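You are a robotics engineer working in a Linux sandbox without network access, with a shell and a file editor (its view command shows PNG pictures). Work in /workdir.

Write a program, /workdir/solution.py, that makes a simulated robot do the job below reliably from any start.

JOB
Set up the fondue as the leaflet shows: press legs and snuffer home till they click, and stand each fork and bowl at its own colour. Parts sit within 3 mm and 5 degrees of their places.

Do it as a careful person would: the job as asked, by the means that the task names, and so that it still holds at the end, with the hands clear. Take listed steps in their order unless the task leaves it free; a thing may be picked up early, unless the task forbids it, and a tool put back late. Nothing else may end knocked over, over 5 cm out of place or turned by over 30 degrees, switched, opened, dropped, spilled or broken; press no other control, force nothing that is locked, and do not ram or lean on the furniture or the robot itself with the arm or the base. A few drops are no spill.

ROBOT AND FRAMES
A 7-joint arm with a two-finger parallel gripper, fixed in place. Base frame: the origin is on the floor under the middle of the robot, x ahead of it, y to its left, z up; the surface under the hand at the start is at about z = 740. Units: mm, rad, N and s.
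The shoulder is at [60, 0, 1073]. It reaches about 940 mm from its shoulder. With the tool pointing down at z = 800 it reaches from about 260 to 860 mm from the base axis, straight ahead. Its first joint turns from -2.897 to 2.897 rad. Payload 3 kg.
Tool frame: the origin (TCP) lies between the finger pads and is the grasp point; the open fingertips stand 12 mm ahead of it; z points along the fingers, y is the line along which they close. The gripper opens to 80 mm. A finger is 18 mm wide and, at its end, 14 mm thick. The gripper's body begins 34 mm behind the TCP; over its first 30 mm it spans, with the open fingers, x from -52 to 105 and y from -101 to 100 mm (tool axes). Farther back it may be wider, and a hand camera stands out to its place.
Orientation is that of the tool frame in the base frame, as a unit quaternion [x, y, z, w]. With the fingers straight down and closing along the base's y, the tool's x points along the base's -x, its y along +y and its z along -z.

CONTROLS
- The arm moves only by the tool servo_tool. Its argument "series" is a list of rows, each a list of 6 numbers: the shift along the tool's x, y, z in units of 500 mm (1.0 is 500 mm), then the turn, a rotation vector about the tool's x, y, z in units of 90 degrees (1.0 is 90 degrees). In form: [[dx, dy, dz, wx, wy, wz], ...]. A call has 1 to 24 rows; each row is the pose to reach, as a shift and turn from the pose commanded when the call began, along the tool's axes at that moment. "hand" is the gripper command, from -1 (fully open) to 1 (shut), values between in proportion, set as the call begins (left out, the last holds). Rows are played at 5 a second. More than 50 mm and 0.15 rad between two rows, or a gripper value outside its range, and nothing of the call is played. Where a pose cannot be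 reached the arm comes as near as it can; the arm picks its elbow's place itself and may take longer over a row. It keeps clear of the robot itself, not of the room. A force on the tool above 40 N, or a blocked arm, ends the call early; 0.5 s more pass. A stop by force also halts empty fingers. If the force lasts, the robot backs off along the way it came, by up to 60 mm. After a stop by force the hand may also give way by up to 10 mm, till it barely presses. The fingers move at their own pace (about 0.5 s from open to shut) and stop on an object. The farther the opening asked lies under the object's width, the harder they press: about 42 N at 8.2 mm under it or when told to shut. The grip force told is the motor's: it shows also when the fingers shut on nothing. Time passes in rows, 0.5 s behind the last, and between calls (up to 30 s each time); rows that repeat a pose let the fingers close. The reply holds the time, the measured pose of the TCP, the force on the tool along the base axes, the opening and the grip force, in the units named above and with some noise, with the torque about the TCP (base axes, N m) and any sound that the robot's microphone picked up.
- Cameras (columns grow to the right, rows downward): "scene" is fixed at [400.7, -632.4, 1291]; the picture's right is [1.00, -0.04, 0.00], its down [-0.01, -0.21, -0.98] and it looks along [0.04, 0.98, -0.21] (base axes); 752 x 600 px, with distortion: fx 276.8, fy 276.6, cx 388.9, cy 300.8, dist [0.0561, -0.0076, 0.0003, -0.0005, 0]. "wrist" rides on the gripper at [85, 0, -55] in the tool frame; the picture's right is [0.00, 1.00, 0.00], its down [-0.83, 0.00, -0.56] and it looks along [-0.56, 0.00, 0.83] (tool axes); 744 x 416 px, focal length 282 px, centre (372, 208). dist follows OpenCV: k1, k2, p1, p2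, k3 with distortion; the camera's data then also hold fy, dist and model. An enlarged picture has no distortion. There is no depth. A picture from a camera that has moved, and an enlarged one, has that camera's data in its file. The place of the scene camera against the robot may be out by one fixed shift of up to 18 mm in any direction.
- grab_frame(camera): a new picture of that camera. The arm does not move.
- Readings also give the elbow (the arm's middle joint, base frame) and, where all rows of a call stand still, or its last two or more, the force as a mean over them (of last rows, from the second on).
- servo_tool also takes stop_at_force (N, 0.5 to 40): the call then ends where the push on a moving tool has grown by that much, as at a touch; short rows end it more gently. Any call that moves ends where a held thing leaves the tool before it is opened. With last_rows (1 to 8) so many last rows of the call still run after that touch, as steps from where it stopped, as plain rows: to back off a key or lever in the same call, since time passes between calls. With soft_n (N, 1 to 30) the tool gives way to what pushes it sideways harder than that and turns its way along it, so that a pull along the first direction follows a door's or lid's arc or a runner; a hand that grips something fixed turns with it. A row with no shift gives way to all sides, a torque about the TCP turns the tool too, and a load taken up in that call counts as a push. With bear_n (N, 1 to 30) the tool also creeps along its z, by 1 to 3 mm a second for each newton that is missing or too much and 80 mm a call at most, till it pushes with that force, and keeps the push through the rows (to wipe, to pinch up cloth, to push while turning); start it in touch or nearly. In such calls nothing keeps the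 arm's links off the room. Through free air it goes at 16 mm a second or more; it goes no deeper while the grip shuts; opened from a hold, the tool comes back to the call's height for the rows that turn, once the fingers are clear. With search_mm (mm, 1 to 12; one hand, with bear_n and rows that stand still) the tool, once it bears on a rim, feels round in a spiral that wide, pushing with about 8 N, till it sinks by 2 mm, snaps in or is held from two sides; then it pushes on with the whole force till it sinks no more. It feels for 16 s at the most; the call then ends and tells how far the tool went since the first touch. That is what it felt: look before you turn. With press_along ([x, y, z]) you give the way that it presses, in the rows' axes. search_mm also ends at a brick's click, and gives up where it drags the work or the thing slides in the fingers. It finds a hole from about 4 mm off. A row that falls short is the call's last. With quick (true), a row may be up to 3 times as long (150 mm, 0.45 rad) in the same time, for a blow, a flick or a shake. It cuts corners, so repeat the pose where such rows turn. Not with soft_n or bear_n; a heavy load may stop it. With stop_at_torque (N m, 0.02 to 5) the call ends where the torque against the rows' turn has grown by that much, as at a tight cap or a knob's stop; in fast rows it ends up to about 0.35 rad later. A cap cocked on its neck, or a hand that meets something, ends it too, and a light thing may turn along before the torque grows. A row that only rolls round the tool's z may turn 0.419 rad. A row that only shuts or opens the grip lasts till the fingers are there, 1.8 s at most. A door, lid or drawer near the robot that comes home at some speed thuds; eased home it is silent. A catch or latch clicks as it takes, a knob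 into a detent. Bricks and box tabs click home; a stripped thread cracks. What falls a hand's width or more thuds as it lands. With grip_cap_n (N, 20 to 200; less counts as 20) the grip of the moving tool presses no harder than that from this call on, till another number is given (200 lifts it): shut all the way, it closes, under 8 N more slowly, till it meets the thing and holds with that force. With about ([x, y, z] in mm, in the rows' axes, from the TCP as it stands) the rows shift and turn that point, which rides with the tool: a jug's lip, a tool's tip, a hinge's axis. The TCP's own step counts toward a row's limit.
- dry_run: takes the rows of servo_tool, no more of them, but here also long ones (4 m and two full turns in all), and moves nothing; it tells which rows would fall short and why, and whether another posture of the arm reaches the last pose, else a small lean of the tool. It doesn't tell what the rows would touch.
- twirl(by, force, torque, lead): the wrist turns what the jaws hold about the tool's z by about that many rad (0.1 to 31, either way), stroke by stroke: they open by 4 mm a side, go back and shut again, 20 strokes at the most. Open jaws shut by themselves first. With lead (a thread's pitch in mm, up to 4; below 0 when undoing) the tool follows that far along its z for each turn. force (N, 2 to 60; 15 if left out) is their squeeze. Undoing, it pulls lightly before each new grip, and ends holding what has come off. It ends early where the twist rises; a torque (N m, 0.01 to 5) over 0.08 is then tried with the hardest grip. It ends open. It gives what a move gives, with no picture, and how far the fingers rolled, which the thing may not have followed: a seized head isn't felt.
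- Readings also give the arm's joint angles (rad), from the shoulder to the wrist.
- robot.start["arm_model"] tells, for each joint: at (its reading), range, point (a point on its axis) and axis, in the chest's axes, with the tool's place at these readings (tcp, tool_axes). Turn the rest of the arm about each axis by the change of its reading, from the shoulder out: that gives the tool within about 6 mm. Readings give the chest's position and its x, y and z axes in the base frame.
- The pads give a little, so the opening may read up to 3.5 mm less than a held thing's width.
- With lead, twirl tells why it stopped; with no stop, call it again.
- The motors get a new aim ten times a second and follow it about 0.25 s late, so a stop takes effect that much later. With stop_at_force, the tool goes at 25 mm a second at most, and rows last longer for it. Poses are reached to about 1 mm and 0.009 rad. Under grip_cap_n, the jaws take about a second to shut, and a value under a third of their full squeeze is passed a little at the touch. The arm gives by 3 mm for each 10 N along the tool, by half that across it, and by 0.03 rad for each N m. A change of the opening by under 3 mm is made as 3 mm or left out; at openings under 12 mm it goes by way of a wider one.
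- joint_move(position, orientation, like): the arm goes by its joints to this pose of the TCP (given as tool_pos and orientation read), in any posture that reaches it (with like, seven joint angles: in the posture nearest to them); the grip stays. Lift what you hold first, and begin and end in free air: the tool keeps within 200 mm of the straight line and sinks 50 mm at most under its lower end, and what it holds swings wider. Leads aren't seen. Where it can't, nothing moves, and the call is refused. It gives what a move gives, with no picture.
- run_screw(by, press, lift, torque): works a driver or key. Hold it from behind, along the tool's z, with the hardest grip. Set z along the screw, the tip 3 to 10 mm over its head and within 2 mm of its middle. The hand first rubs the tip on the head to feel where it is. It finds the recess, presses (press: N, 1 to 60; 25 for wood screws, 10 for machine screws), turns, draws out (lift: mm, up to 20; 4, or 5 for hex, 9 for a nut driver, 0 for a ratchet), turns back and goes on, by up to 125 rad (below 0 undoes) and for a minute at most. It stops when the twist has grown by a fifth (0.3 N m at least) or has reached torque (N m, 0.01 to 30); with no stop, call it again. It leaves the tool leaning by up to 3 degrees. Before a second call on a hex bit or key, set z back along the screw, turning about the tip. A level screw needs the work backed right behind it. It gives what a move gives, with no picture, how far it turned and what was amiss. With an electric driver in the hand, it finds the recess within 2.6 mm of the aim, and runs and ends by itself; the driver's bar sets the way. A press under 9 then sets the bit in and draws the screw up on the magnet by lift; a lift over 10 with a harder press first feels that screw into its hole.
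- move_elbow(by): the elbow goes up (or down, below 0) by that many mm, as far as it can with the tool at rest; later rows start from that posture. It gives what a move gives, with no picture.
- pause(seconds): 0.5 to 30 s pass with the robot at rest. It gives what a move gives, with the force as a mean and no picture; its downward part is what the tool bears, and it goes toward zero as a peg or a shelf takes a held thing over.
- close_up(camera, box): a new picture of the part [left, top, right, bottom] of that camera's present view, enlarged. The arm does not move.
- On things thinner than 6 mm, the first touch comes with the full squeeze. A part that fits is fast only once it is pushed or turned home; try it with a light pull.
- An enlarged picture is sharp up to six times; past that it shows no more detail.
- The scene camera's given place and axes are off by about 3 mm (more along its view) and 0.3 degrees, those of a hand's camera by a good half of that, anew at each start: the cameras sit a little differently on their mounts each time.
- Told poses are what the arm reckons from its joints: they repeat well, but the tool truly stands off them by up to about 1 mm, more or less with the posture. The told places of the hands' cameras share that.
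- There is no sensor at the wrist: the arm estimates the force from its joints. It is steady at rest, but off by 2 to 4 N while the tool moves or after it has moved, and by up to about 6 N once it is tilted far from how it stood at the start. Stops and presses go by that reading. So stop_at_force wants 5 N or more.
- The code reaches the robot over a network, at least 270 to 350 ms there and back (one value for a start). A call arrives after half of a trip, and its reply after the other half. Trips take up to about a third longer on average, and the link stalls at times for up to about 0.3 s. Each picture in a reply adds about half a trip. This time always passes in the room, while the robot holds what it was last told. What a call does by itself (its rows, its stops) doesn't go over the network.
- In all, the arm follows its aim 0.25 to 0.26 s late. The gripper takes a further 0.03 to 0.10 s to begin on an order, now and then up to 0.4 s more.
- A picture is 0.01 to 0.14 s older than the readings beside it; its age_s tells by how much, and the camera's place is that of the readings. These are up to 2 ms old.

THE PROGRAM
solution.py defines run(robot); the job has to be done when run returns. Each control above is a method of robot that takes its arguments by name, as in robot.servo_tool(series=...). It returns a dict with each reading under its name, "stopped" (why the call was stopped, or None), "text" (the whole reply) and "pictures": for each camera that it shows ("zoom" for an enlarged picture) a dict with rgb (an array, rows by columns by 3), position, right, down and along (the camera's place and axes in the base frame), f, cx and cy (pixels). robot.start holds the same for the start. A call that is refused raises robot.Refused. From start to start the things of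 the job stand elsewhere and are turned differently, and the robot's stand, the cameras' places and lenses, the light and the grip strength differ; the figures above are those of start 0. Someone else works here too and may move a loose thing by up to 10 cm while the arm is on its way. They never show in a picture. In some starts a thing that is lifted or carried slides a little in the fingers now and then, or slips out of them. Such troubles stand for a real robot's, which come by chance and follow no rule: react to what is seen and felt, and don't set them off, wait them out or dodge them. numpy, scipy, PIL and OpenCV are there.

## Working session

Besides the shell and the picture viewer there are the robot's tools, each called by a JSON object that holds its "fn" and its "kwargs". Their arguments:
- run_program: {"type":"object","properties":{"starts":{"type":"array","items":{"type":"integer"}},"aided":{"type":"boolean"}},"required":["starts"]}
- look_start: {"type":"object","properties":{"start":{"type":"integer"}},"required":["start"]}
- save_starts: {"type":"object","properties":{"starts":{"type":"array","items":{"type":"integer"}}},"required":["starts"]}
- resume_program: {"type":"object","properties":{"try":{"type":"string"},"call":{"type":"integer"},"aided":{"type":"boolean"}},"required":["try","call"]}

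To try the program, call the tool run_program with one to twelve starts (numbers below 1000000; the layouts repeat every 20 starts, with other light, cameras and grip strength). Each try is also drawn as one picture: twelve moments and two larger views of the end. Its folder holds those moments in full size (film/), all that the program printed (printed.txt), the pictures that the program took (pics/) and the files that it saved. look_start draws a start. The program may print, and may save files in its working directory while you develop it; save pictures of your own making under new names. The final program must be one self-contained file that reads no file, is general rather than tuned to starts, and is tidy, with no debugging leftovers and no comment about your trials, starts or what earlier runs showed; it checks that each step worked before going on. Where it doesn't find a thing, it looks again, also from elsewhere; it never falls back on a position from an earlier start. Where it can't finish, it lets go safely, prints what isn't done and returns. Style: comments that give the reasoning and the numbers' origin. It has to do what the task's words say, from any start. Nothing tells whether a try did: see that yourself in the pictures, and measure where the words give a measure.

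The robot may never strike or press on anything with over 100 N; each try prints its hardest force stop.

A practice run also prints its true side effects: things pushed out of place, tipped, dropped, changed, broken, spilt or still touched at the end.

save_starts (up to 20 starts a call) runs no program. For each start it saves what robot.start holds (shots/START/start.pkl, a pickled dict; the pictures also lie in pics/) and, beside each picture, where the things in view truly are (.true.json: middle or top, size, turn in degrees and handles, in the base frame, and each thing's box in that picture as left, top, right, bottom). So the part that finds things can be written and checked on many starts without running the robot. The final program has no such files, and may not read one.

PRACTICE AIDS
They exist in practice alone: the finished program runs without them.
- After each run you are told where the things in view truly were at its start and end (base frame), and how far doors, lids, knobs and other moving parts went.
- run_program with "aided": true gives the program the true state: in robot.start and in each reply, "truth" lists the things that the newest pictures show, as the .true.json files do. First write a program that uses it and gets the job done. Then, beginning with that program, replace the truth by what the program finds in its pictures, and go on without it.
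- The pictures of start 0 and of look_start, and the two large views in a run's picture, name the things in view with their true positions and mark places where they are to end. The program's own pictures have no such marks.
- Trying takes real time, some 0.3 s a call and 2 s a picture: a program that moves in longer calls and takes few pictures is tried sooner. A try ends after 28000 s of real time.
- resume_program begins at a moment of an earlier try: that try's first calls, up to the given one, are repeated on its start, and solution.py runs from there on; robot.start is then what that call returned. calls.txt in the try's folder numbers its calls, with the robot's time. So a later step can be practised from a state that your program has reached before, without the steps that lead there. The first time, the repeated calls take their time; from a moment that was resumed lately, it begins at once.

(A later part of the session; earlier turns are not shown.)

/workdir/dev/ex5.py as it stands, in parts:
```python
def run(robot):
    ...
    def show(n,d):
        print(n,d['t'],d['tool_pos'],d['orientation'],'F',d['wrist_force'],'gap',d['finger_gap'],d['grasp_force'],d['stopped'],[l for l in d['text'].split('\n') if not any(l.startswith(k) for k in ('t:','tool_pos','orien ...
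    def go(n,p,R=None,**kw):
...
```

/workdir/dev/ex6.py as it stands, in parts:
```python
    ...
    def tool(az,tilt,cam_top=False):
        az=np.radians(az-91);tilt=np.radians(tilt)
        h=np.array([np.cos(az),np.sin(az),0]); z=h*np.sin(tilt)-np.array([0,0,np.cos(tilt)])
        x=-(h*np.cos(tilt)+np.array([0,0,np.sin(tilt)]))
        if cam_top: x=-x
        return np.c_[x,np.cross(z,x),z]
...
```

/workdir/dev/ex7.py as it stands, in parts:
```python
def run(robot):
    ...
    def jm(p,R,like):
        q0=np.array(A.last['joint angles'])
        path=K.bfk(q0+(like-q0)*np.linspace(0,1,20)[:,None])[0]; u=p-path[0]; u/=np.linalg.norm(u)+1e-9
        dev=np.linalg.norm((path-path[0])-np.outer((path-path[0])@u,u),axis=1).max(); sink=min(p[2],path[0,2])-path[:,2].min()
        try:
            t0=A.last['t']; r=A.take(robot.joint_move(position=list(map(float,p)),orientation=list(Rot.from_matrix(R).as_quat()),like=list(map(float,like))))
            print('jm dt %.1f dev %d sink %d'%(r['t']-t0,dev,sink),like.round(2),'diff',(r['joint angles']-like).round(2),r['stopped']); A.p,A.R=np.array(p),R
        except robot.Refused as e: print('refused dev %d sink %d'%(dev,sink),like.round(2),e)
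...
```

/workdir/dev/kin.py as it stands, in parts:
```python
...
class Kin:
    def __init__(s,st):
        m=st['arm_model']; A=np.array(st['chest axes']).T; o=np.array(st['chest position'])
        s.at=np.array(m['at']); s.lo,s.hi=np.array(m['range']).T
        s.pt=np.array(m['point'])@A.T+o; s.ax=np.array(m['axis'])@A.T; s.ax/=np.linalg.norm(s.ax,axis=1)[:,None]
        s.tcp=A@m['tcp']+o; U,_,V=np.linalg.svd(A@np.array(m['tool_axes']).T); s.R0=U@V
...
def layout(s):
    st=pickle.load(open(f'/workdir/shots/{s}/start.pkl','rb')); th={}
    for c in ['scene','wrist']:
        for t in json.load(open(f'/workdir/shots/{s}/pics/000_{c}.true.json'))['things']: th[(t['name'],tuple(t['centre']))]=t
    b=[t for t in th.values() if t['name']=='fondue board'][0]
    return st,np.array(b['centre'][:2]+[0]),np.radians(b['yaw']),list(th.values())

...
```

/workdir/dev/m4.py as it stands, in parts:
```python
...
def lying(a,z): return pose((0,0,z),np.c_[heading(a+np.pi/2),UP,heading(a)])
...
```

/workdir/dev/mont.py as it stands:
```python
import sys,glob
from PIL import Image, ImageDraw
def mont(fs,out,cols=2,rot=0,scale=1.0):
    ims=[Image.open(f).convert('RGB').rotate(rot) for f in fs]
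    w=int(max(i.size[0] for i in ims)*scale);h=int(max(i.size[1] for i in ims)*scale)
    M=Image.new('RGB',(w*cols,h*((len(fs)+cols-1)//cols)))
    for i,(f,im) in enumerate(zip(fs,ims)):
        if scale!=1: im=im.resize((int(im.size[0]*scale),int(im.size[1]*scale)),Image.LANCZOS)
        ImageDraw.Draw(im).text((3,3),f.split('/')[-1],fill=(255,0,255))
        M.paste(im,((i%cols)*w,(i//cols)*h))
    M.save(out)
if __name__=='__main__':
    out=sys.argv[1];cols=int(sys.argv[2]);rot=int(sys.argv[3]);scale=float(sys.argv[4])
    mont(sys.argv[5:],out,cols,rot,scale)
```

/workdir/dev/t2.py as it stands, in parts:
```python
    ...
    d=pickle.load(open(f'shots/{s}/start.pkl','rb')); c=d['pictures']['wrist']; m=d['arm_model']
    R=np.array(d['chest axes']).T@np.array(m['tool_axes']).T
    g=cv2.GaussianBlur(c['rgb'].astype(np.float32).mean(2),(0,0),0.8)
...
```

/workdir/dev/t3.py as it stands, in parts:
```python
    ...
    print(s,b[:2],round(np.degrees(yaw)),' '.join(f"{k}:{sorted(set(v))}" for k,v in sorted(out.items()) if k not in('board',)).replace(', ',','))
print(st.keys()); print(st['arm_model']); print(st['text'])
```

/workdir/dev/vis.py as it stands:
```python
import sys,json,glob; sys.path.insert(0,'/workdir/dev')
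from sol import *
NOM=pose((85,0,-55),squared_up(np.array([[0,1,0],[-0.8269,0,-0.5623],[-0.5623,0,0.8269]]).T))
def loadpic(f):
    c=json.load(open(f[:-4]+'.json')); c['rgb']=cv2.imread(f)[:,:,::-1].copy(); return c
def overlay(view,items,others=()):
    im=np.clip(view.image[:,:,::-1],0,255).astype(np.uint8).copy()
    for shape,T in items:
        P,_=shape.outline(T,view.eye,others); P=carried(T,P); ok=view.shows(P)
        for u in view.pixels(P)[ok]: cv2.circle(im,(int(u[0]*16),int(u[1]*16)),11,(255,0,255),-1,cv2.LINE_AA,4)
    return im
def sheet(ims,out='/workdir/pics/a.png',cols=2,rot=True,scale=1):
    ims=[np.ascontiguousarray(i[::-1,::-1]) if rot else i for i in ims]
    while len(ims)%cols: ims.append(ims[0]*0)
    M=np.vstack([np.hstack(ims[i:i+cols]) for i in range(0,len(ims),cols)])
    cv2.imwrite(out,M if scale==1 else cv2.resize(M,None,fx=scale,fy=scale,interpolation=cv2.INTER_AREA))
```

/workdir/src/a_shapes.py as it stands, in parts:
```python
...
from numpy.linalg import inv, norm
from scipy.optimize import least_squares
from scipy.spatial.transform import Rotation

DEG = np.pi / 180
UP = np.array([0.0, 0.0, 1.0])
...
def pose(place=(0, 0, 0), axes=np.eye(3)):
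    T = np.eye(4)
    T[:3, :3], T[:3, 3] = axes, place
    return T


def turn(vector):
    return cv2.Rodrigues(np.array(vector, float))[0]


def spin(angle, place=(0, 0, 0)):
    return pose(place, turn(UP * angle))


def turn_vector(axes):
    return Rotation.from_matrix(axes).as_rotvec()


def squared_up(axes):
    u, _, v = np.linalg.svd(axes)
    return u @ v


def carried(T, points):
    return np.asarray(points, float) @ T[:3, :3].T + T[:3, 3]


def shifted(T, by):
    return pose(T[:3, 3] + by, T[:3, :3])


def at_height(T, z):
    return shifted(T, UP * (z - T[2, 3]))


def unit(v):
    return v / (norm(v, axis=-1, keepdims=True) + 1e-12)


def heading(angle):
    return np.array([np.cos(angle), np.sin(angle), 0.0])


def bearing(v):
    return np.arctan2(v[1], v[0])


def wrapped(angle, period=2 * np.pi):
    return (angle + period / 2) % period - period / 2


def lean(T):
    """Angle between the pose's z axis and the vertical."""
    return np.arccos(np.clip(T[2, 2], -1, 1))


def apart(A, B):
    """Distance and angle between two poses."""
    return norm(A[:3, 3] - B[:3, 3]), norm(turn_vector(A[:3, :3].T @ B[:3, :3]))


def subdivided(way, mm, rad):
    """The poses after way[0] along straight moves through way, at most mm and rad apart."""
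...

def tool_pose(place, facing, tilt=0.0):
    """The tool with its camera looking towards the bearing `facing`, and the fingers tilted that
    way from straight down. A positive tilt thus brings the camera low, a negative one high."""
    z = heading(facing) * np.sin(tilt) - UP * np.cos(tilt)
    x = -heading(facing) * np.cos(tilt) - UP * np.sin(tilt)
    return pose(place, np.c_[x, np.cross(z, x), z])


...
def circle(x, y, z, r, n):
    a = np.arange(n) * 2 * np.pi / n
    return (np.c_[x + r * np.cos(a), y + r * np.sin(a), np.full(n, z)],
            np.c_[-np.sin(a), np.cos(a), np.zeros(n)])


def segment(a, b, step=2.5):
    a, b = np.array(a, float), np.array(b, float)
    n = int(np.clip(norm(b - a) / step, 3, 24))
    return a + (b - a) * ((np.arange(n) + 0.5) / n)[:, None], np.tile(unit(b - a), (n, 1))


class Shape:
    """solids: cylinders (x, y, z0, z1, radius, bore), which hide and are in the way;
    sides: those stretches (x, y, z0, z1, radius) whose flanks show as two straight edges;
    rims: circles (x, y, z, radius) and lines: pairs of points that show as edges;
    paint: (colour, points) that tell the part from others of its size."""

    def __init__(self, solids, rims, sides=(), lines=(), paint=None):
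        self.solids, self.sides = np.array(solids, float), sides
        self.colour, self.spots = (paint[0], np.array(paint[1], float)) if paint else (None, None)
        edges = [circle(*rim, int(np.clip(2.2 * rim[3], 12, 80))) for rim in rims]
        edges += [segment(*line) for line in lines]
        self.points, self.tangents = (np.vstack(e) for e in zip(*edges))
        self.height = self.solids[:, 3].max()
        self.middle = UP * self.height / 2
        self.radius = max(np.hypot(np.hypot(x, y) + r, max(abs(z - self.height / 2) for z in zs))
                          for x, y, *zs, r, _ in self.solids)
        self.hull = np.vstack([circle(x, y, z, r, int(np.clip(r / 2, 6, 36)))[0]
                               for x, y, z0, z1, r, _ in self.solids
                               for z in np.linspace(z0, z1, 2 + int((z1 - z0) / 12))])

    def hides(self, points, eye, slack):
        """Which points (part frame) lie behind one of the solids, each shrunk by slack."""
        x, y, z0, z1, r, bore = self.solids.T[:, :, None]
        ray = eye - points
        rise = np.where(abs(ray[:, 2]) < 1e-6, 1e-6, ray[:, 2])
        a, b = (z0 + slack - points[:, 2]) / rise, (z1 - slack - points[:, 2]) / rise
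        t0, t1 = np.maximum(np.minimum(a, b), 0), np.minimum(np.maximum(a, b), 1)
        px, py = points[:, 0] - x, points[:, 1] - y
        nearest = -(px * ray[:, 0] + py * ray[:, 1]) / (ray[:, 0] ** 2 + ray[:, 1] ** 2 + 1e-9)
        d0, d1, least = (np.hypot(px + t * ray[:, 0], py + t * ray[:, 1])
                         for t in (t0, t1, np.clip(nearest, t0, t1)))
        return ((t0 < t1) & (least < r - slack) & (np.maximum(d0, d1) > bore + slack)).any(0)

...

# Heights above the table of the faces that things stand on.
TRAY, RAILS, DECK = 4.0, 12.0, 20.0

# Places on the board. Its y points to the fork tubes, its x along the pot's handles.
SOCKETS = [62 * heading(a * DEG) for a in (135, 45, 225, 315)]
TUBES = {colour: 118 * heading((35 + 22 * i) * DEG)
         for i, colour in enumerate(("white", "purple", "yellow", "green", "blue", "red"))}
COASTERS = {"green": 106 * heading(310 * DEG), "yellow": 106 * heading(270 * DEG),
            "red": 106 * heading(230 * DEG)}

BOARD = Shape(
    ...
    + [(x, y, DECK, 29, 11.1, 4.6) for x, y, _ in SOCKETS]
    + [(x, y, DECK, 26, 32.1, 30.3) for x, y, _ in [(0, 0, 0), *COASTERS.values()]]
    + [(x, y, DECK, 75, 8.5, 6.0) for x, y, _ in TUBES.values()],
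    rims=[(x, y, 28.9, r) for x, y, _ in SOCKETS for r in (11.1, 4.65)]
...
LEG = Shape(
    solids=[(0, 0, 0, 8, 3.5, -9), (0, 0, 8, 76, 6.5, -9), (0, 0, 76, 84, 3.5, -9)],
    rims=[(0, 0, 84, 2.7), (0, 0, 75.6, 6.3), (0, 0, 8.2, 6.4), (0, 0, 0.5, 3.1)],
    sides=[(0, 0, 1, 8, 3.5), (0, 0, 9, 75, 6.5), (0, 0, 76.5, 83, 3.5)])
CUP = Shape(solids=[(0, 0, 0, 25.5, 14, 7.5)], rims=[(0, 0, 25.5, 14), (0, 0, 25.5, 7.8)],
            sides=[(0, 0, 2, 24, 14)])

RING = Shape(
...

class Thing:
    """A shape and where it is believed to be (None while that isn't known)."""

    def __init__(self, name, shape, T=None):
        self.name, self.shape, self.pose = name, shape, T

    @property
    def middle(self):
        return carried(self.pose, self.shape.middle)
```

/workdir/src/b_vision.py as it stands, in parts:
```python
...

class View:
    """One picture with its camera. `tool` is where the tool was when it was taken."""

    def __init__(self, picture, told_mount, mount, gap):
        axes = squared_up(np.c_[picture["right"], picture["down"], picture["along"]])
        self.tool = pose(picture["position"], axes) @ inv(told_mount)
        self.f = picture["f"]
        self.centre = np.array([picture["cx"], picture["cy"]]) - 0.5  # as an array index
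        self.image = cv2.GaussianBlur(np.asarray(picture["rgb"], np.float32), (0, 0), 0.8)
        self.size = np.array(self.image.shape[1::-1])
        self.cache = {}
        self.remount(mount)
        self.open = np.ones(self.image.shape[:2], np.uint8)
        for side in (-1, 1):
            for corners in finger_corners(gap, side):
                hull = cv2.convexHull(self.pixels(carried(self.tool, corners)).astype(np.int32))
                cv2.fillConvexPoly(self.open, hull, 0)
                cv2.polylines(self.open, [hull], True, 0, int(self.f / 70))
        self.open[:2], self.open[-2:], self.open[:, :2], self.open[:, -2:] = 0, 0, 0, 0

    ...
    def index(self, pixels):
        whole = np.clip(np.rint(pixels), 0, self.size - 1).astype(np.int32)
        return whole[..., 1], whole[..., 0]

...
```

View /workdir/pics/a.png

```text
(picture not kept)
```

```bash
cd /workdir/dev && cat > t5.py <<'E'
from vis import *
from kin import layout
def ray(v,u,off):
    p=np.array([743-(u[0]-off[0]),415-(u[1]-off[1])]); return v.camera[:3,:3]@np.r_[(p-v.centre)/v.f,1]
for s,off,bl,br,tl in ((15,(744,832),(948,1105),(1143,965),[(790,945)]),(2,(744,416),(917,640),(1098,507),[(770,500)]),(13,(0,0),(222,160),(515,176),[(190,40)]),(14,(0,416),(58,552),(314,531),[(2,470)]),(19,(744,0),(884,129),(1104,147),[(860,60)])):
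    st,b,yaw,th=layout(s); B=spin(yaw,b+[0,0,740]); iB=inv(B)
    v=View(st['pictures']['wrist'],NOM,NOM,80)
    P=[]
    for u in (bl,br):
        d=ray(v,u,off); P.append(v.eye+d*(741-v.eye[2])/d[2])
    n=unit(P[1]-P[0])
    for u in tl:
        d=ray(v,u,off); P.append(v.eye+d*((P[0]-v.eye)@n)/(d@n))
    Q=carried(iB,P); e=Q[2]-Q[0]
    print(s,Q.round(0).tolist(),'width',norm(Q[1]-Q[0]).round(),'slope',np.degrees(np.arctan2(e[2],np.hypot(*e[:2]))).round())
E
python3 t5.py; cd ..; python3 dev/mont.py pics/a.png 2 0 1 shots/{9,13,15,3}/pics/000_scene.png
```

```text
15 [[-258.0, 205.0, 1.0], [162.0, 197.0, 1.0], [-256.0, 334.0, 206.0]] width 420.0 slope 58.0
2 [[-132.0, 201.0, 1.0], [298.0, 257.0, 1.0], [-207.0, 778.0, 10.0]] width 434.0 slope 1.0
13 [[-261.0, 233.0, 1.0], [170.0, 210.0, 1.0], [-258.0, 296.0, 143.0]] width 432.0 slope 66.0
14 [[-239.0, 208.0, 1.0], [181.0, 255.0, 1.0], [-244.0, 254.0, 112.0]] width 423.0 slope 68.0
19 [[-175.0, 234.0, 1.0], [242.0, 178.0, 1.0], [-168.0, 286.0, 105.0]] width 421.0 slope 63.0
```

View /workdir/pics/a.png

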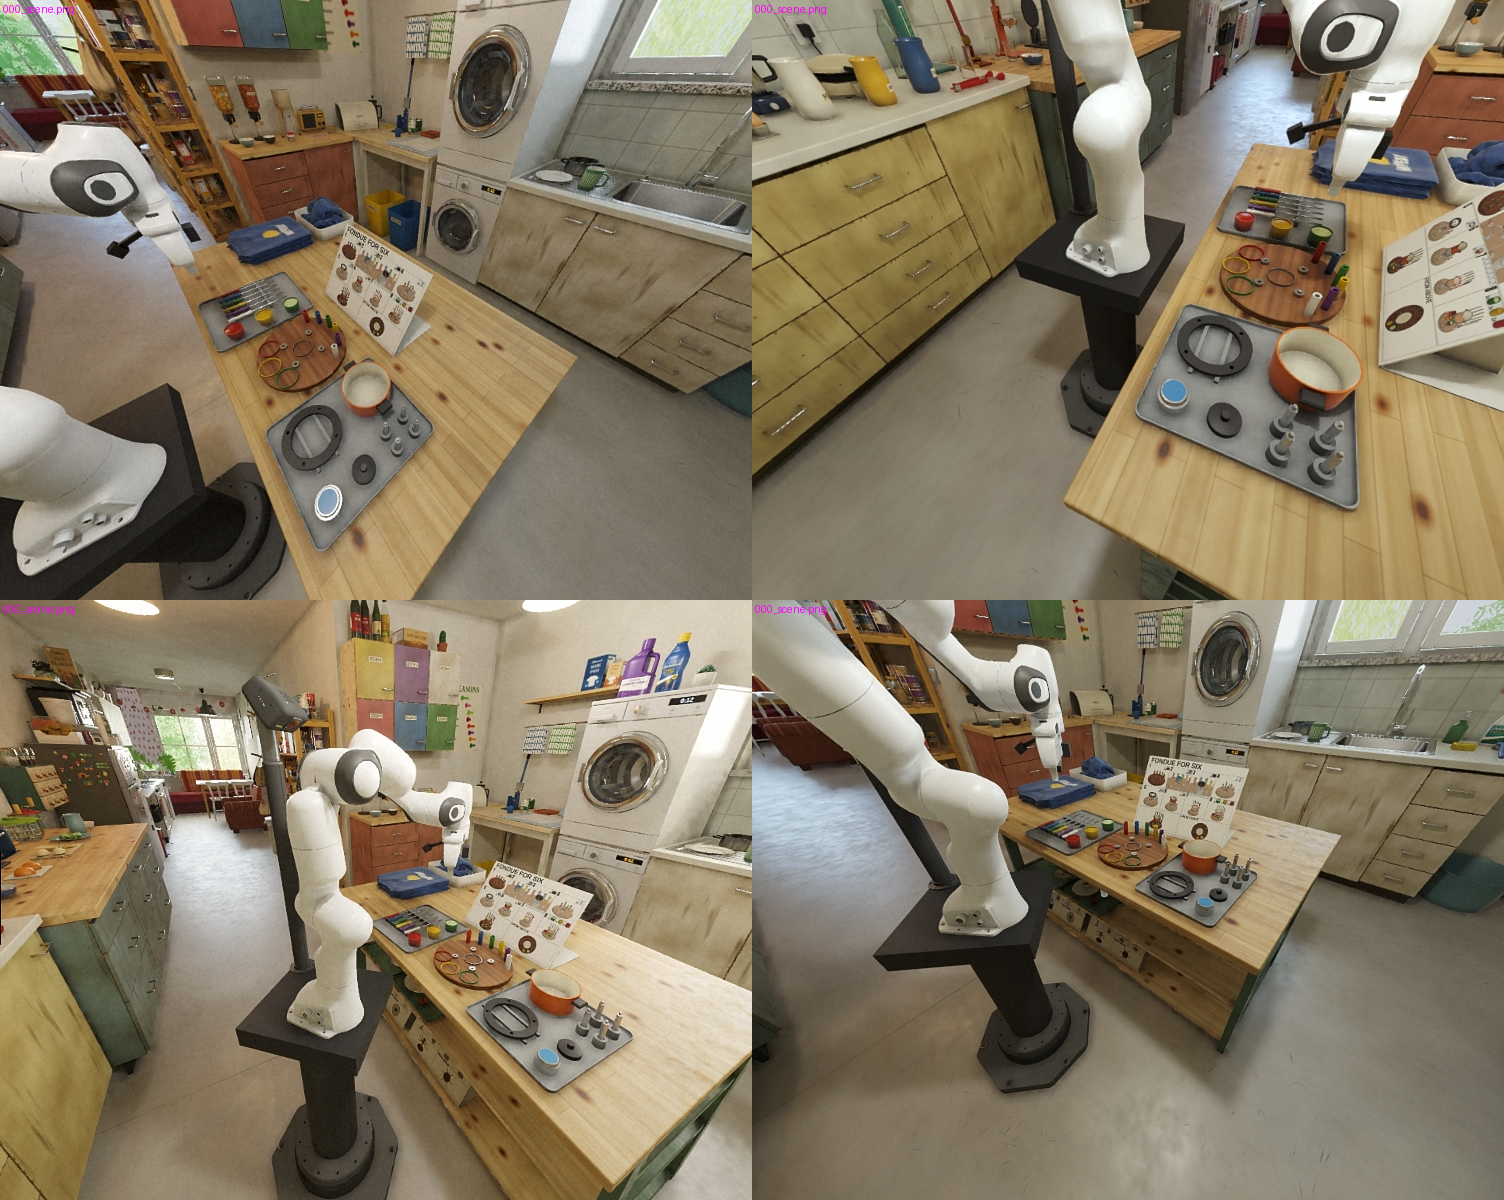

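```bash
cd /workdir
python3 - <<'E'
import re
p='src/a_shapes.py'; s=open(p).read()
s=s.replace("from scipy.optimize import least_squares\n","from scipy.optimize import least_squares, linear_sum_assignment\n")
old=s[s.index("        self.radius = max("):s.index("    def hides(")]
new='''        self.hull = np.vstack([circle(x, y, z, r, int(np.clip(r / 2, 6, 36)))[0]
                               for x, y, z0, z1, r, _ in self.solids
                               for z in np.linspace(z0, z1, 2 + int((z1 - z0) / 12))])
        self.chunks = [chunk for solid in self.solids for chunk in convex_chunks(*solid)]

'''
s=s.replace(old,new)
s=s.replace('''class Shape:
''','''def convex_chunks(x, y, z0, z1, r, bore):
    """The corners of convex pieces of a cylinder: sectors of a wide ring, else short lengths."""
    if bore > 20:
        corners = np.array([circle(x, y, z, radius, 24)[0] for z in (z0, z1)
                            for radius in (bore, r)])
        return [corners[:, [i - 1, i]].reshape(-1, 3) for i in range(24)]
    cuts = [circle(x, y, z, r, 24)[0] for z in np.linspace(z0, z1, 2 + int((z1 - z0) / 25))]
    return [np.vstack(pair) for pair in zip(cuts, cuts[1:])]


class Shape:
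''')
s=s.replace('''def apart(A, B):''','''def lying(angle, z):
    """The pose at height z whose z axis is level and points to the bearing `angle`."""
    return pose(UP * z, np.c_[heading(angle + np.pi / 2), UP, heading(angle)])


def upright(T):
    """The pose turned by the least angle that makes its z axis vertical."""
    return pose(T[:3, 3], turn(unit(np.cross(T[:3, 2], UP)) * lean(T)) @ T[:3, :3])


def apart(A, B):''')
open(p,'w').write(s)
E
cat > src/c_planning.py <<'E'


# ---------------------------------------------------------------------------------------------
# Planning: where the hand has room, and which posture of the arm lasts through a whole move
# ---------------------------------------------------------------------------------------------

def box(x, y, z, step):
    """Points on the faces of a box."""
    ticks = [np.linspace(a, b, 1 + int(np.ceil(abs(b - a) / step))) for a, b in (x, y, z)]
    points = np.stack(np.meshgrid(*ticks, indexing="ij"), -1)
    on_face = np.ones(points.shape[:3], bool)
    on_face[1:-1, 1:-1, 1:-1] = False
    return points[on_face]


def finger_points(gap):
    """Both fingers in the tool frame: 14 mm thick at the tip and 26 mm at the shank."""
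    one = np.vstack([box((-9, 9), (gap / 2, gap / 2 + thick), z, 5)
                     for thick, z in ((14, (-6, 11.5)), (20, (-14, -6)), (26, (-35, -14)))])
    return np.vstack([one, one * (1, -1, 1)])


# The rest of the hand in the tool frame, measured in side views: the gripper's body, the block
# opposite the camera, the camera's bracket and housing, and the arm's last link with its grip.
HAND = np.vstack([
    box((-19, 19), (-101, 101), (-55, -35), 11), box((-27, 27), (-101, 101), (-105, -55), 14),
    box((-52, -25), (-17, 17), (-80, -44), 10), box((30, 80), (-8, 8), (-98, -75), 12),
    *[segment((a[0], y, a[1]), (b[0], y, b[1]), 4)[0] for y in (-13, 0, 13)
      for a, b in (((76, -62), (97, -49)), ((97, -49), (113, -70)), ((113, -70), (92, -84)))],
    *[circle(0, 0, z, 45, 20)[0] for z in (-110, -135, -165)],
    box((-22, 22), (-92, -44), (-165, -120), 15)])
LINK_RADIUS = 70  # covers the wrist's joints and the forearm


class Relief:
    """Height maps of everything on the table, each grown sideways by one of the margins. All
    approaches are vertical, so what is above these maps can be reached and left."""

    MARGINS = (1.5, 4, 8, 14, 20, LINK_RADIUS)
    HALF = 700  # half the side of the mapped square around the board

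    def __init__(self, board, things, shoulder):
        self.board, self.into, self.maps = board, inv(board), {}
        chunks = sorted((carried(self.into @ thing.pose, chunk) for thing in things
                         for chunk in thing.shape.chunks), key=lambda c: c[:, 2].max())
        chunks.append(circle(*carried(self.into, shoulder) + 70 * UP, 90, 24)[0])  # own column
        for margin in self.MARGINS:
            cell = max(1, margin / 4)
            x = np.arange(-self.HALF, self.HALF, cell, dtype=np.float32)
            heights = np.full((len(x), len(x)), TRAY, np.float32)
            for chunk in chunks:
                hull = cv2.convexHull(np.rint((chunk[:, :2] + self.HALF) / cell).astype(np.int32))
                cv2.fillConvexPoly(heights, hull, float(chunk[:, 2].max()))
                cv2.polylines(heights, [hull], True, float(chunk[:, 2].max()),
                              int(2 * margin / cell))
            # The leaflet, an A3 sheet at up to 66 degrees, stands 170 mm or more behind the
            # board's middle. Beyond the trays, whatever lies there is given 120 mm.
            y = x[:, None] + margin
            leaflet = np.clip(2.2 * (y - 170), 0, 280) * (abs(x) < 310 + margin)
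            unknown = np.float32(120) * ((y > 300) | (abs(x) + margin > 580))
            self.maps[margin] = cell, np.maximum(heights, np.maximum(leaflet, unknown))

    def depth(self, points, margin, floor=0.0):
        """How far the points (base frame) lie under the map, or under a floor above the table."""
        cell, heights = self.maps[margin]
        local = carried(self.into, points)
        at = np.clip(np.rint((local[..., :2] + self.HALF) / cell), 0, len(heights) - 1).astype(int)
        return np.maximum(heights[at[..., 1], at[..., 0]], floor) - local[..., 2]

    def lift(self, poses, cloud, margin, floor=0.0):
        """For each tool pose, how far it must rise to bring the cloud (tool frame) clear."""
        points = cloud @ poses[:, :3, :3].transpose(0, 2, 1) + poses[:, None, :3, 3]
        return self.depth(points, margin, floor).max(1)

    def tightness(self, poses, gap):
        """A cost for how close the hand comes to things at each pose; infinite if it touches.
        The body always gets the next wider margin, and stays over the trays' rims."""
        cost, fingers = np.full(len(poses), np.inf), finger_points(gap)
        for narrow, wide, price in zip(self.MARGINS, self.MARGINS[1:], (5, 2, 0.6, 0)):
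            cost[(self.lift(poses, fingers, narrow) < -0.5)
                 & (self.lift(poses, HAND, wide, RIMS) < -7)] = price
        return cost

    def clear_height(self, way, cloud):
        """The least height of the TCP at which the cloud passes along the way. Close to the two
        ends the margin narrows, as it must where a part stands beside another."""
        poses = np.array([way[0], *subdivided(way, 10, 0.08)])
        from_end = np.min([norm(poses[:, :2, 3] - end[:2, 3], axis=1)
                           + 100 * norm(poses[:, :3, 0] - end[:3, 0], axis=1)
                           for end in (way[0], way[-1])], 0)
        level = np.searchsorted((12, 30, 50), from_end)
        return max((poses[level == k, 2, 3]
                    + self.lift(poses[level == k], cloud, self.MARGINS[k], CLUTTER)).max()
                   for k in set(level))

    def travel(self, start, end):
        """Stretches (lists of poses) that take the empty hand up, across and down."""
        z = self.clear_height([start, end], np.vstack([HAND, finger_points(20),
                                                       finger_points(80)])) + 25
        if z < min(start[2, 3], end[2, 3]):
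            return [[end]]
        return [[at_height(start, max(z, start[2, 3]))], [at_height(end, max(z, end[2, 3]))], [end]]

    def carry(self, start, end, cloud):
        """The level way from over start to over end that is lowest for its length: straight, or
        in an arc round the board's middle, where the stove grows."""
        centre = self.board[:3, 3]
        a, b = start[:3, 3] - centre, end[:3, 3] - centre
        sweep_angle = wrapped(bearing(b) - bearing(a))
        roll = turn_vector(start[:3, :3].T @ end[:3, :3])
        ways = [[start, end]]
        for angle in (sweep_angle, sweep_angle - np.copysign(2 * np.pi, sweep_angle)):
            for bulge in (0, 50):
                ways.append([
                    pose(centre + heading(bearing(a) + s * angle)
                         * ((1 - s) * norm(a[:2]) + s * norm(b[:2]) + bulge * np.sin(np.pi * s)),
                         start[:3, :3] @ turn(s * roll)) for s in np.linspace(0, 1, 17)])
        options = []
        for way in ways:
            z = max(self.clear_height(way, cloud) + 12, start[2, 3] + 15, end[2, 3] + 15)
            way = [at_height(T, z) for T in way]
            options.append((z + 0.12 * sum(apart(A, B)[0] for A, B in zip(way, way[1:])), way))
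        return min(options, key=lambda option: option[0])[1]


class Chain:
    """The arm's kinematics, for many postures at once."""

    def __init__(self, start):
        model = start["arm_model"]
        chest = pose(start["chest position"], np.array(start["chest axes"]).T)
        self.at, (self.low, self.high) = np.array(model["at"]), np.array(model["range"]).T
        self.points = carried(chest, model["point"])
        self.axes = unit(np.array(model["axis"]) @ chest[:3, :3].T)
        self.crosses = [np.cross(np.eye(3), axis) for axis in self.axes]
        self.tool = chest @ pose(model["tcp"], squared_up(np.array(model["tool_axes"]).T))
        self.shoulder = self.points[0]

    def forward(self, q):
        """The TCP, the tool's axes, and each joint's point and axis."""
        R, t = np.tile(np.eye(3), (len(q), 1, 1)), np.zeros((len(q), 3))
        points, axes = np.empty((2, len(q), 7, 3))
        for i, K in enumerate(self.crosses):
            points[:, i], axes[:, i] = R @ self.points[i] + t, R @ self.axes[i]
            angle = (q[:, i] - self.at[i])[:, None, None]
            R = R @ (np.eye(3) + np.sin(angle) * K + (1 - np.cos(angle)) * (K @ K))
            t = points[:, i] - R @ self.points[i]
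        return R @ self.tool[:3, 3] + t, R @ self.tool[:3, :3], points, axes

    def step(self, q, T, centring=False):
        """One least-motion step towards T, as the robot makes them; with centring, the spare
        freedom moves the joints off their limits. Also gives the miss before the step (mm, a
        radian counting 300) and the joints' points."""
        tcp, R, points, axes = self.forward(q)
        D = T[..., :3, :3] @ R.transpose(0, 2, 1)
        twist = (D - D.transpose(0, 2, 1))[:, [2, 0, 1], [1, 2, 0]] / np.sqrt(
            np.maximum(1 + np.trace(D, axis1=1, axis2=2), 1e-6))[:, None]
        miss = np.c_[(T[..., :3, 3] - tcp) / 300, twist]
        Jt = np.concatenate([np.cross(axes, tcp[:, None] - points) / 300, axes], 2)
        J, drift = Jt.transpose(0, 2, 1), np.zeros_like(q)
        if centring:
            drift = 0.01 / (q - self.low + 0.1) ** 2 - 0.01 / (self.high - q + 0.1) ** 2
            drift *= np.minimum(1, 0.15 / (abs(drift).max(1, keepdims=True) + 1e-9))
        move = drift + (Jt @ np.linalg.solve(J @ Jt + 1e-4 * np.eye(6),
                                             miss[..., None] - J @ drift[..., None]))[..., 0]
        move *= np.minimum(1, 0.4 / (abs(move).max(1, keepdims=True) + 1e-9))
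        return np.clip(q + move, self.low, self.high), 300 * norm(miss, axis=1), points

    def slack(self, q, miss, points, relief):
        """Each posture's least angle to a joint limit; -1 if it misses the pose or if the wrist
        or forearm would touch something."""
        elbow, wrist, flange = points[:, 3], points[:, 4], points[:, 6]
        links = np.stack([wrist, (elbow + 2 * wrist) / 3, flange + 100 * unit(
            np.cross(np.cross(flange - wrist, UP), flange - wrist))], 1)
        free = relief.depth(links[:, :2], LINK_RADIUS).max(1) < -LINK_RADIUS
        return np.where(free & (miss < 3), np.minimum(q - self.low, self.high - q).min(1), -1)

    def postures(self, poses, count, relief):
        """For each pose, count postures from scattered beginnings, and their slack."""
        T = np.repeat(poses, count, 0)
        spread = np.random.default_rng(0).uniform([-1.2, -0.3, -1, 1.3, -2.5, 0, -3.3],
                                                  [1.2, 1, 1, 2.8, 2.5, 1.8, 1.8], (len(T), 7))
        spread[:, 0] += bearing((T[:, :3, 3] - self.shoulder).T)
        q = np.clip(spread, self.low, self.high)
        for i in range(45):
            q, miss, points = self.step(q, T, centring=i < 40)
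        return q, self.slack(q, miss, points, relief)

    def follow(self, q, way, relief):
        """Where the postures q end if the tool is servoed along the way, and their least slack."""
        least = np.full(len(q), np.inf)
        for T in subdivided(way, 35, 0.12):
            for _ in range(3):
                q, miss, points = self.step(q, T)
            least = np.minimum(least, self.slack(q, miss, points, relief))
            if least.max() < 0:
                break
        return q, least


def strain(slack):
    """A cost for coming near a joint limit. The real joints stray from the reckoned ones by some
    0.02 rad, and the aim is corrected by a few mm on the way."""
    return np.where(slack < 0.06, np.inf, 10 * np.maximum(0.35 - slack, 0))
E
```

```text
(no output)
```

```bash
cd /workdir && grep -E "^(set|touch|press|open|grip|hover|down)" runs/008_start9/printed.txt | cut -c1-330; cat runs/008_start9/pics/046_zoom.json; ls runs/008_start9
```

```text
down 8.2 [374.8, -345.5, 766.1] [0.0, 1.0, -0.002, 0.0] F [0.8, 1.3, 4.9] gap 79.6 0.1 None []
grip 10.0 [375.7, -345.0, 766.6] [0.001, 1.0, -0.001, 0.0] F [0.0, 0.1, 3.4] gap 55.4 39.1 None ['mean force: [-0.17, 0.19, 3.63]']
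hover 16.2 [511.0, 50.3, 812.2] [0.001, 1.0, -0.001, -0.001] F [0.9, 0.2, 1.9] gap 0.0 30.4 stopped in row 2: the force on the tool passed its limit at 130 N (the readings are from after the stop); the commanded pose is now the measured one ['stops so far: 1, the hardest at 130 N', 'stopped in row 2: the force on the tool passed
hover 17.4 [511.9, 50.3, 812.2] [0.002, 1.0, -0.007, 0.001] F [0.4, -0.3, 1.8] gap 0.0 29.9 stopped in row 1: the force on the tool passed its limit at 46 N (the readings are from after the stop); the commanded pose is now the measured one ['stops so far: 2, the hardest at 130 N', 'stopped in row 1: the force on the tool passed 
set 19.2 [512.0, 50.4, 811.8] [0.002, 1.0, -0.004, 0.002] F [-1.4, -0.7, 3.4] gap 0.0 30.8 stopped in row 1: the force on the tool changed by as much as was asked; the commanded pose now lies on the row's line, as far along as the tool got ['stops so far: 2, the hardest at 130 N', "stopped in row 1: the force on the tool changed
open 21.1 [512.8, 50.7, 812.8] [0.002, 1.0, -0.007, 0.003] F [1.4, -0.5, 4.0] gap 72.0 0.0 None ['mean force: [0.99, -0.32, 4.24]', 'stops so far: 2, the hardest at 130 N']
down 26.6 [465.8, -344.6, 769.7] [-0.001, 1.0, 0.001, -0.001] F [-0.4, -0.3, 6.7] gap 39.8 0.2 None ['stops so far: 2, the hardest at 130 N']
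grip 28.5 [465.6, -344.5, 769.8] [-0.001, 1.0, 0.001, -0.001] F [1.3, -0.9, 2.2] gap 14.8 39.2 None ['mean force: [1.46, -0.77, 2.23]', 'stops so far: 2, the hardest at 130 N']
hover 33.8 [510.7, 49.0, 828.9] [-0.001, 1.0, 0.001, -0.001] F [-0.1, -0.9, 0.7] gap 14.8 38.7 None ['stops so far: 2, the hardest at 130 N']
hover 34.9 [509.7, 49.6, 826.9] [0.004, 1.0, -0.003, 0.003] F [0.7, -1.2, 1.2] gap 14.8 38.5 None ['stops so far: 2, the hardest at 130 N']
touch 37.0 [510.3, 49.5, 817.4] [0.004, 1.0, -0.002, 0.003] F [0.5, -1.3, 0.6] gap 14.8 38.7 stopped in row 1: the force on the tool changed by as much as was asked; the commanded pose now lies on the row's line, as far along as the tool got ['stops so far: 2, the hardest at 130 N', "stopped in row 1: the force on the tool chang
press 38.9 [511.1, 49.5, 811.7] [0.004, 1.0, -0.002, 0.003] F [0.0, -0.4, 4.4] gap 14.8 39.2 stopped in row 1: the force on the tool changed by as much as was asked; the commanded pose now lies on the row's line, as far along as the tool got ['heard: snap', 'stops so far: 2, the hardest at 130 N', "stopped in row 1: the force on
open 41.0 [510.1, 50.5, 811.8] [0.004, 1.0, -0.001, 0.003] F [-0.6, 0.2, 3.8] gap 39.8 0.1 None ['mean force: [-0.05, -0.06, 3.04]', 'stops so far: 2, the hardest at 130 N']
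down 47.7 [550.3, -323.0, 805.2] [-0.705, 0.71, -0.001, -0.001] F [0.8, -0.2, -0.1] gap 27.8 0.1 None ['stops so far: 2, the hardest at 130 N']
grip 50.0 [550.4, -322.9, 805.4] [-0.705, 0.71, -0.001, -0.001] F [0.7, -0.2, 0.6] gap 12.6 39.0 None ['mean force: [0.82, -0.2, 0.37]', 'stops so far: 2, the hardest at 130 N']
hover 56.1 [553.3, 6.3, 844.0] [0.001, 1.0, 0.0, 0.001] F [0.2, -0.6, 0.4] gap 12.6 39.3 None ['stops so far: 2, the hardest at 130 N']
hover 57.2 [554.2, 5.3, 836.5] [0.001, 1.0, 0.0, 0.001] F [-0.3, -0.4, 0.9] gap 12.6 38.8 None ['stops so far: 2, the hardest at 130 N']
touch 60.0 [554.5, 5.8, 822.5] [0.001, 1.0, 0.0, 0.0] F [1.9, -0.6, 0.0] gap 12.6 39.0 stopped in row 1: the force on the tool changed by as much as was asked; the commanded pose now lies on the row's line, as far along as the tool got ['heard: snap', 'stops so far: 2, the hardest at 130 N', "stopped in row 1: the force on the t
press 61.4 [554.6, 5.8, 822.5] [0.001, 1.0, 0.0, 0.0] F [-6.7, -2.4, 27.8] gap 12.6 38.9 None ['stops so far: 2, the hardest at 130 N']
open 64.3 [554.5, 5.7, 822.4] [0.001, 1.0, 0.0, 0.0] F [1.2, -0.7, 0.5] gap 27.6 0.0 None ['mean force: [0.88, -0.57, 0.65]', 'stops so far: 2, the hardest at 130 N']
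{"position": [469.1, 4.8, 890.9], "right": [0.0016, 1.0, -0.001], "down": [0.8263, -0.0007, 0.5632], "along": [0.5632, -0.0017, -0.8263], "f": 1455.8, "cx": 372.0, "cy": 249.3, "age_s": 0.021}calls.txt
film
film.png
pics
printed.txt
solution.py
```

```bash
cd /workdir && python3 - <<'E'
p='src/c_planning.py'; s=open(p).read()
s=s.replace('''        return np.clip(q + move, self.low, self.high), 300 * norm(miss, axis=1), points

    def slack(self, q, miss, points, relief):
        """Each posture's least angle to a joint limit; -1 if it misses the pose or if the wrist
        or forearm would touch something."""
        elbow, wrist, flange = points[:, 3], points[:, 4], points[:, 6]
        links = np.stack([wrist, (elbow + 2 * wrist) / 3, flange + 100 * unit(
            np.cross(np.cross(flange - wrist, UP), flange - wrist))], 1)
        free = relief.depth(links[:, :2], LINK_RADIUS).max(1) < -LINK_RADIUS
''','''        elbow, wrist, head = points[:, 3], points[:, 4], tcp - 207 * R[:, :, 2]
        return (np.clip(q + move, self.low, self.high), 300 * norm(miss, axis=1),
                np.stack([(elbow + 2 * wrist) / 3, wrist, head], 1))

    def slack(self, q, miss, links, relief):
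        """Each posture's least angle to a joint limit; -1 if it misses the pose or if the wrist
        or forearm would touch something."""
        free = relief.depth(links, LINK_RADIUS).max(1) < -LINK_RADIUS
''')
s=s.replace("radian counting 300) and the joints' points.","radian counting 300) and points in the forearm and in the wrist's two joints.")
s=s.replace("q, miss, points = self.step","q, miss, links = self.step").replace("self.slack(q, miss, points, relief)","self.slack(q, miss, links, relief)")
s=s.replace("np.full((len(x), len(x)), TRAY, np.float32)","np.zeros((len(x), len(x)), np.float32)")
s=s.replace("def tightness(self, poses, gap):","def tightness(self, poses, gap, floor=TRAY):").replace("self.lift(poses, fingers, narrow) <","self.lift(poses, fingers, narrow, floor) <")
open(p,'w').write(s)

p='src/a_shapes.py'; s=open(p).read()
s=s.replace('''# Heights above the table of the faces that things stand on.
TRAY, RAILS, DECK = 4.0, 12.0, 20.0
''','''# The table's height as the task gives it. Above it: the faces that things stand on, the trays'
# rims, and the tallest of the trays' fittings (the legs' cups).
TABLE = 740.0
TRAY, RAILS, DECK, RIMS, CLUTTER = 4.0, 12.0, 20.0, 15.0, 30.0
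''')
s=s.replace('''TUBES = {colour: 118 * heading((35 + 22 * i) * DEG)
         for i, colour in enumerate(("white", "purple", "yellow", "green", "blue", "red"))}
COASTERS = {"green": 106 * heading(310 * DEG), "yellow": 106 * heading(270 * DEG),
            "red": 106 * heading(230 * DEG)}
''','''TUBES = [118 * heading((35 + 22 * i) * DEG) for i in range(6)]
COASTERS = [106 * heading(a * DEG) for a in (310, 270, 230)]
FORK_COLOURS = ("white", "purple", "yellow", "green", "blue", "red")
BOWL_COLOURS = ("green", "yellow", "red")
''').replace("TUBES.values()","TUBES").replace("COASTERS.values()","COASTERS")
s=s.replace('''CUP = Shape(solids=[(0, 0, 0, 25.5, 14, 7.5)], rims=[(0, 0, 25.5, 14), (0, 0, 25.5, 7.8)],
            sides=[(0, 0, 2, 24, 14)])
''','''CUP = Shape(solids=[(0, 0, 0, 25.5, 14, -9)], rims=[(0, 0, 25.5, 14)])
LEG_IN_CUP = Shape(
    solids=[*CUP.solids, *LEG.solids],
    rims=[(0, 0, 84, 2.7), (0, 0, 75.6, 6.3), (0, 0, 25.5, 13.8)],
    sides=[(0, 0, 2, 24, 13.8), (0, 0, 27, 75, 6.5), (0, 0, 76.5, 83, 3.5)])
''')
s=s[:s.index("class Thing:")]+'''class Thing:
    """A shape and where it is believed to be (None while that isn't known)."""

    def __init__(self, name, shape, T=None):
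        self.name, self.shape, self.pose = name, shape, T

    @property
    def middle(self):
        return carried(self.pose, self.shape.middle)

    @property
    def hull(self):
        return carried(self.pose, self.shape.hull)
'''
open(p,'w').write(s)
E
cat > src/d_arm.py <<'E'


# ---------------------------------------------------------------------------------------------
# The arm
# ---------------------------------------------------------------------------------------------

class Mishap(Exception):
    """A step did not go as it should."""


class Arm:
    """Moves in base-frame poses. Rows count from the pose last commanded, which is kept in `aim`;
    `tool` is the measured pose."""

    def __init__(self, robot):
        self.robot, self.chain, self.clicks = robot, Chain(robot.start), 0
        self.read(robot.start)
        self.aim = self.tool
        camera = camera_pose(robot.start["pictures"]["wrist"])
        self.mount = self.told_mount = inv(self.chain.tool) @ camera

    def read(self, reply):
        self.tool = pose(reply["tool_pos"], Rotation.from_quat(reply["orientation"]).as_matrix())
        self.joints, self.gap = np.array(reply["joint angles"]), reply["finger_gap"]
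        self.clicks += any(line.startswith("heard") and ("snap" in line or "click" in line)
                           for line in reply["text"].splitlines())
        return reply["stopped"]

    def play(self, poses, **options):
        """One row for each pose. Says whether the touch asked for ended the move."""
        for first in range(0, len(poses), 24):
            rows = [inv(self.aim) @ T for T in poses[first:first + 24]]
            stopped = self.read(self.robot.servo_tool(
                series=[[*(T[:3, 3] / 500), *(turn_vector(T[:3, :3]) / (90 * DEG))] for T in rows],
                **options))
            start, self.aim = self.aim, self.aim @ rows[-1]
            if stopped and "as much as was asked" in stopped:
                line = unit(self.aim[:3, 3] - start[:3, 3])
                self.aim = shifted(start, line * (line @ (self.tool[:3, 3] - start[:3, 3])))
                return True
            if stopped:
                self.aim = self.tool
                raise Mishap(stopped.split(";")[0])
        return False

    def move(self, way, pace=40, **options):
        """Through free air, pace mm a row. At a joint limit the arm falls short without a word,
        so the end is checked; poses are normally reached to 1 mm and 0.009 rad."""
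        distance, angle = np.max([apart(self.aim, T) for T in way], 0)
        if distance > 0.1 or angle > 0.001 or options:
            self.play(subdivided([self.aim, *way], pace, min(pace / 250, 0.14)), **options)
        distance, angle = apart(self.tool, self.aim)
        if distance > 6 or angle > 0.06:
            self.aim = self.tool
            raise Mishap(f"the arm fell {distance:.0f} mm short")

    def rise(self, by, pace=25):
        self.move([shifted(self.aim, UP * by)], pace)

    def lower(self, by, pace, force=7, **options):
        """Straight down until a touch; says whether there was one. The force reading wanders by
        up to 4 N in motion, hence 7 N. Short rows keep the overshoot small."""
        return self.play(subdivided([self.aim, shifted(self.aim, -UP * by)], pace, 1),
                         stop_at_force=force, **options)

    def correct(self, goal, point=(0, 0, 0)):
        """Brings the measured tool to the goal, and above all this point (tool frame) of it."""
        if apart(self.tool, goal)[1] > 0.008 or apart(self.tool, goal)[0] > 2:
            self.move([goal @ inv(self.tool) @ self.aim], 12)
        for _ in range(3):
            off = carried(goal, point) - carried(self.tool, point)
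            if norm(off[:2]) < 0.35 and abs(off[2]) < 1.5:
                break
            self.play([shifted(self.aim, off * min(1, 10 / norm(off)))])

    def jump(self, T, posture):
        stopped = self.read(self.robot.joint_move(
            position=list(T[:3, 3]), orientation=list(Rotation.from_matrix(T[:3, :3]).as_quat()),
            like=list(posture)))
        self.aim = self.tool
        if stopped:
            raise Mishap(stopped.split(";")[0])

    def fingers(self, opening):
        self.play([self.aim], hand=hand_for(opening))

    def view(self, points=None):
        """A wrist picture, enlarged (up to the sharp six times) on the points if given."""
        whole = self.robot.start["pictures"]["wrist"]
        size, zoom = np.array(whole["rgb"].shape[1::-1]), 1
        if points is not None:
            v = carried(inv(self.tool @ self.mount), points)
            at = np.clip((whole["cx"], whole["cy"]) + whole["f"] * v[:, :2]
                         / np.maximum(v[:, 2:], 1), 0, size)
            zoom = min(6, *(size / (np.ptp(at, axis=0) + 24)))
        if zoom < 1.25:
            picture = self.robot.grab_frame(camera="wrist")["pictures"]["wrist"]
        else:
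            half = size / zoom / 2
            middle = np.clip((at.min(0) + at.max(0)) / 2, half, size - half)
            corners = [int(round(c)) for c in (*(middle - half), *(middle + half))]
            picture = self.robot.close_up(camera="wrist", box=corners)["pictures"]["zoom"]
        return View(picture, self.told_mount, self.mount, self.gap)


def hand_for(opening):
    return float(np.clip(1 - opening / 40, -1, 1))
E
python3 - <<'E'
p='/workdir/src/b_vision.py'; s=open(p).read()
s=s.replace('''class View:
''','''def camera_pose(picture):
    axes = np.c_[picture["right"], picture["down"], picture["along"]]
    return pose(picture["position"], squared_up(axes))


class View:
''')
s=s.replace('''        axes = squared_up(np.c_[picture["right"], picture["down"], picture["along"]])
        self.tool = pose(picture["position"], axes) @ inv(told_mount)
''','''        self.tool = camera_pose(picture) @ inv(told_mount)
''')
open(p,'w').write(s)
E
```

```text
(no output)
```

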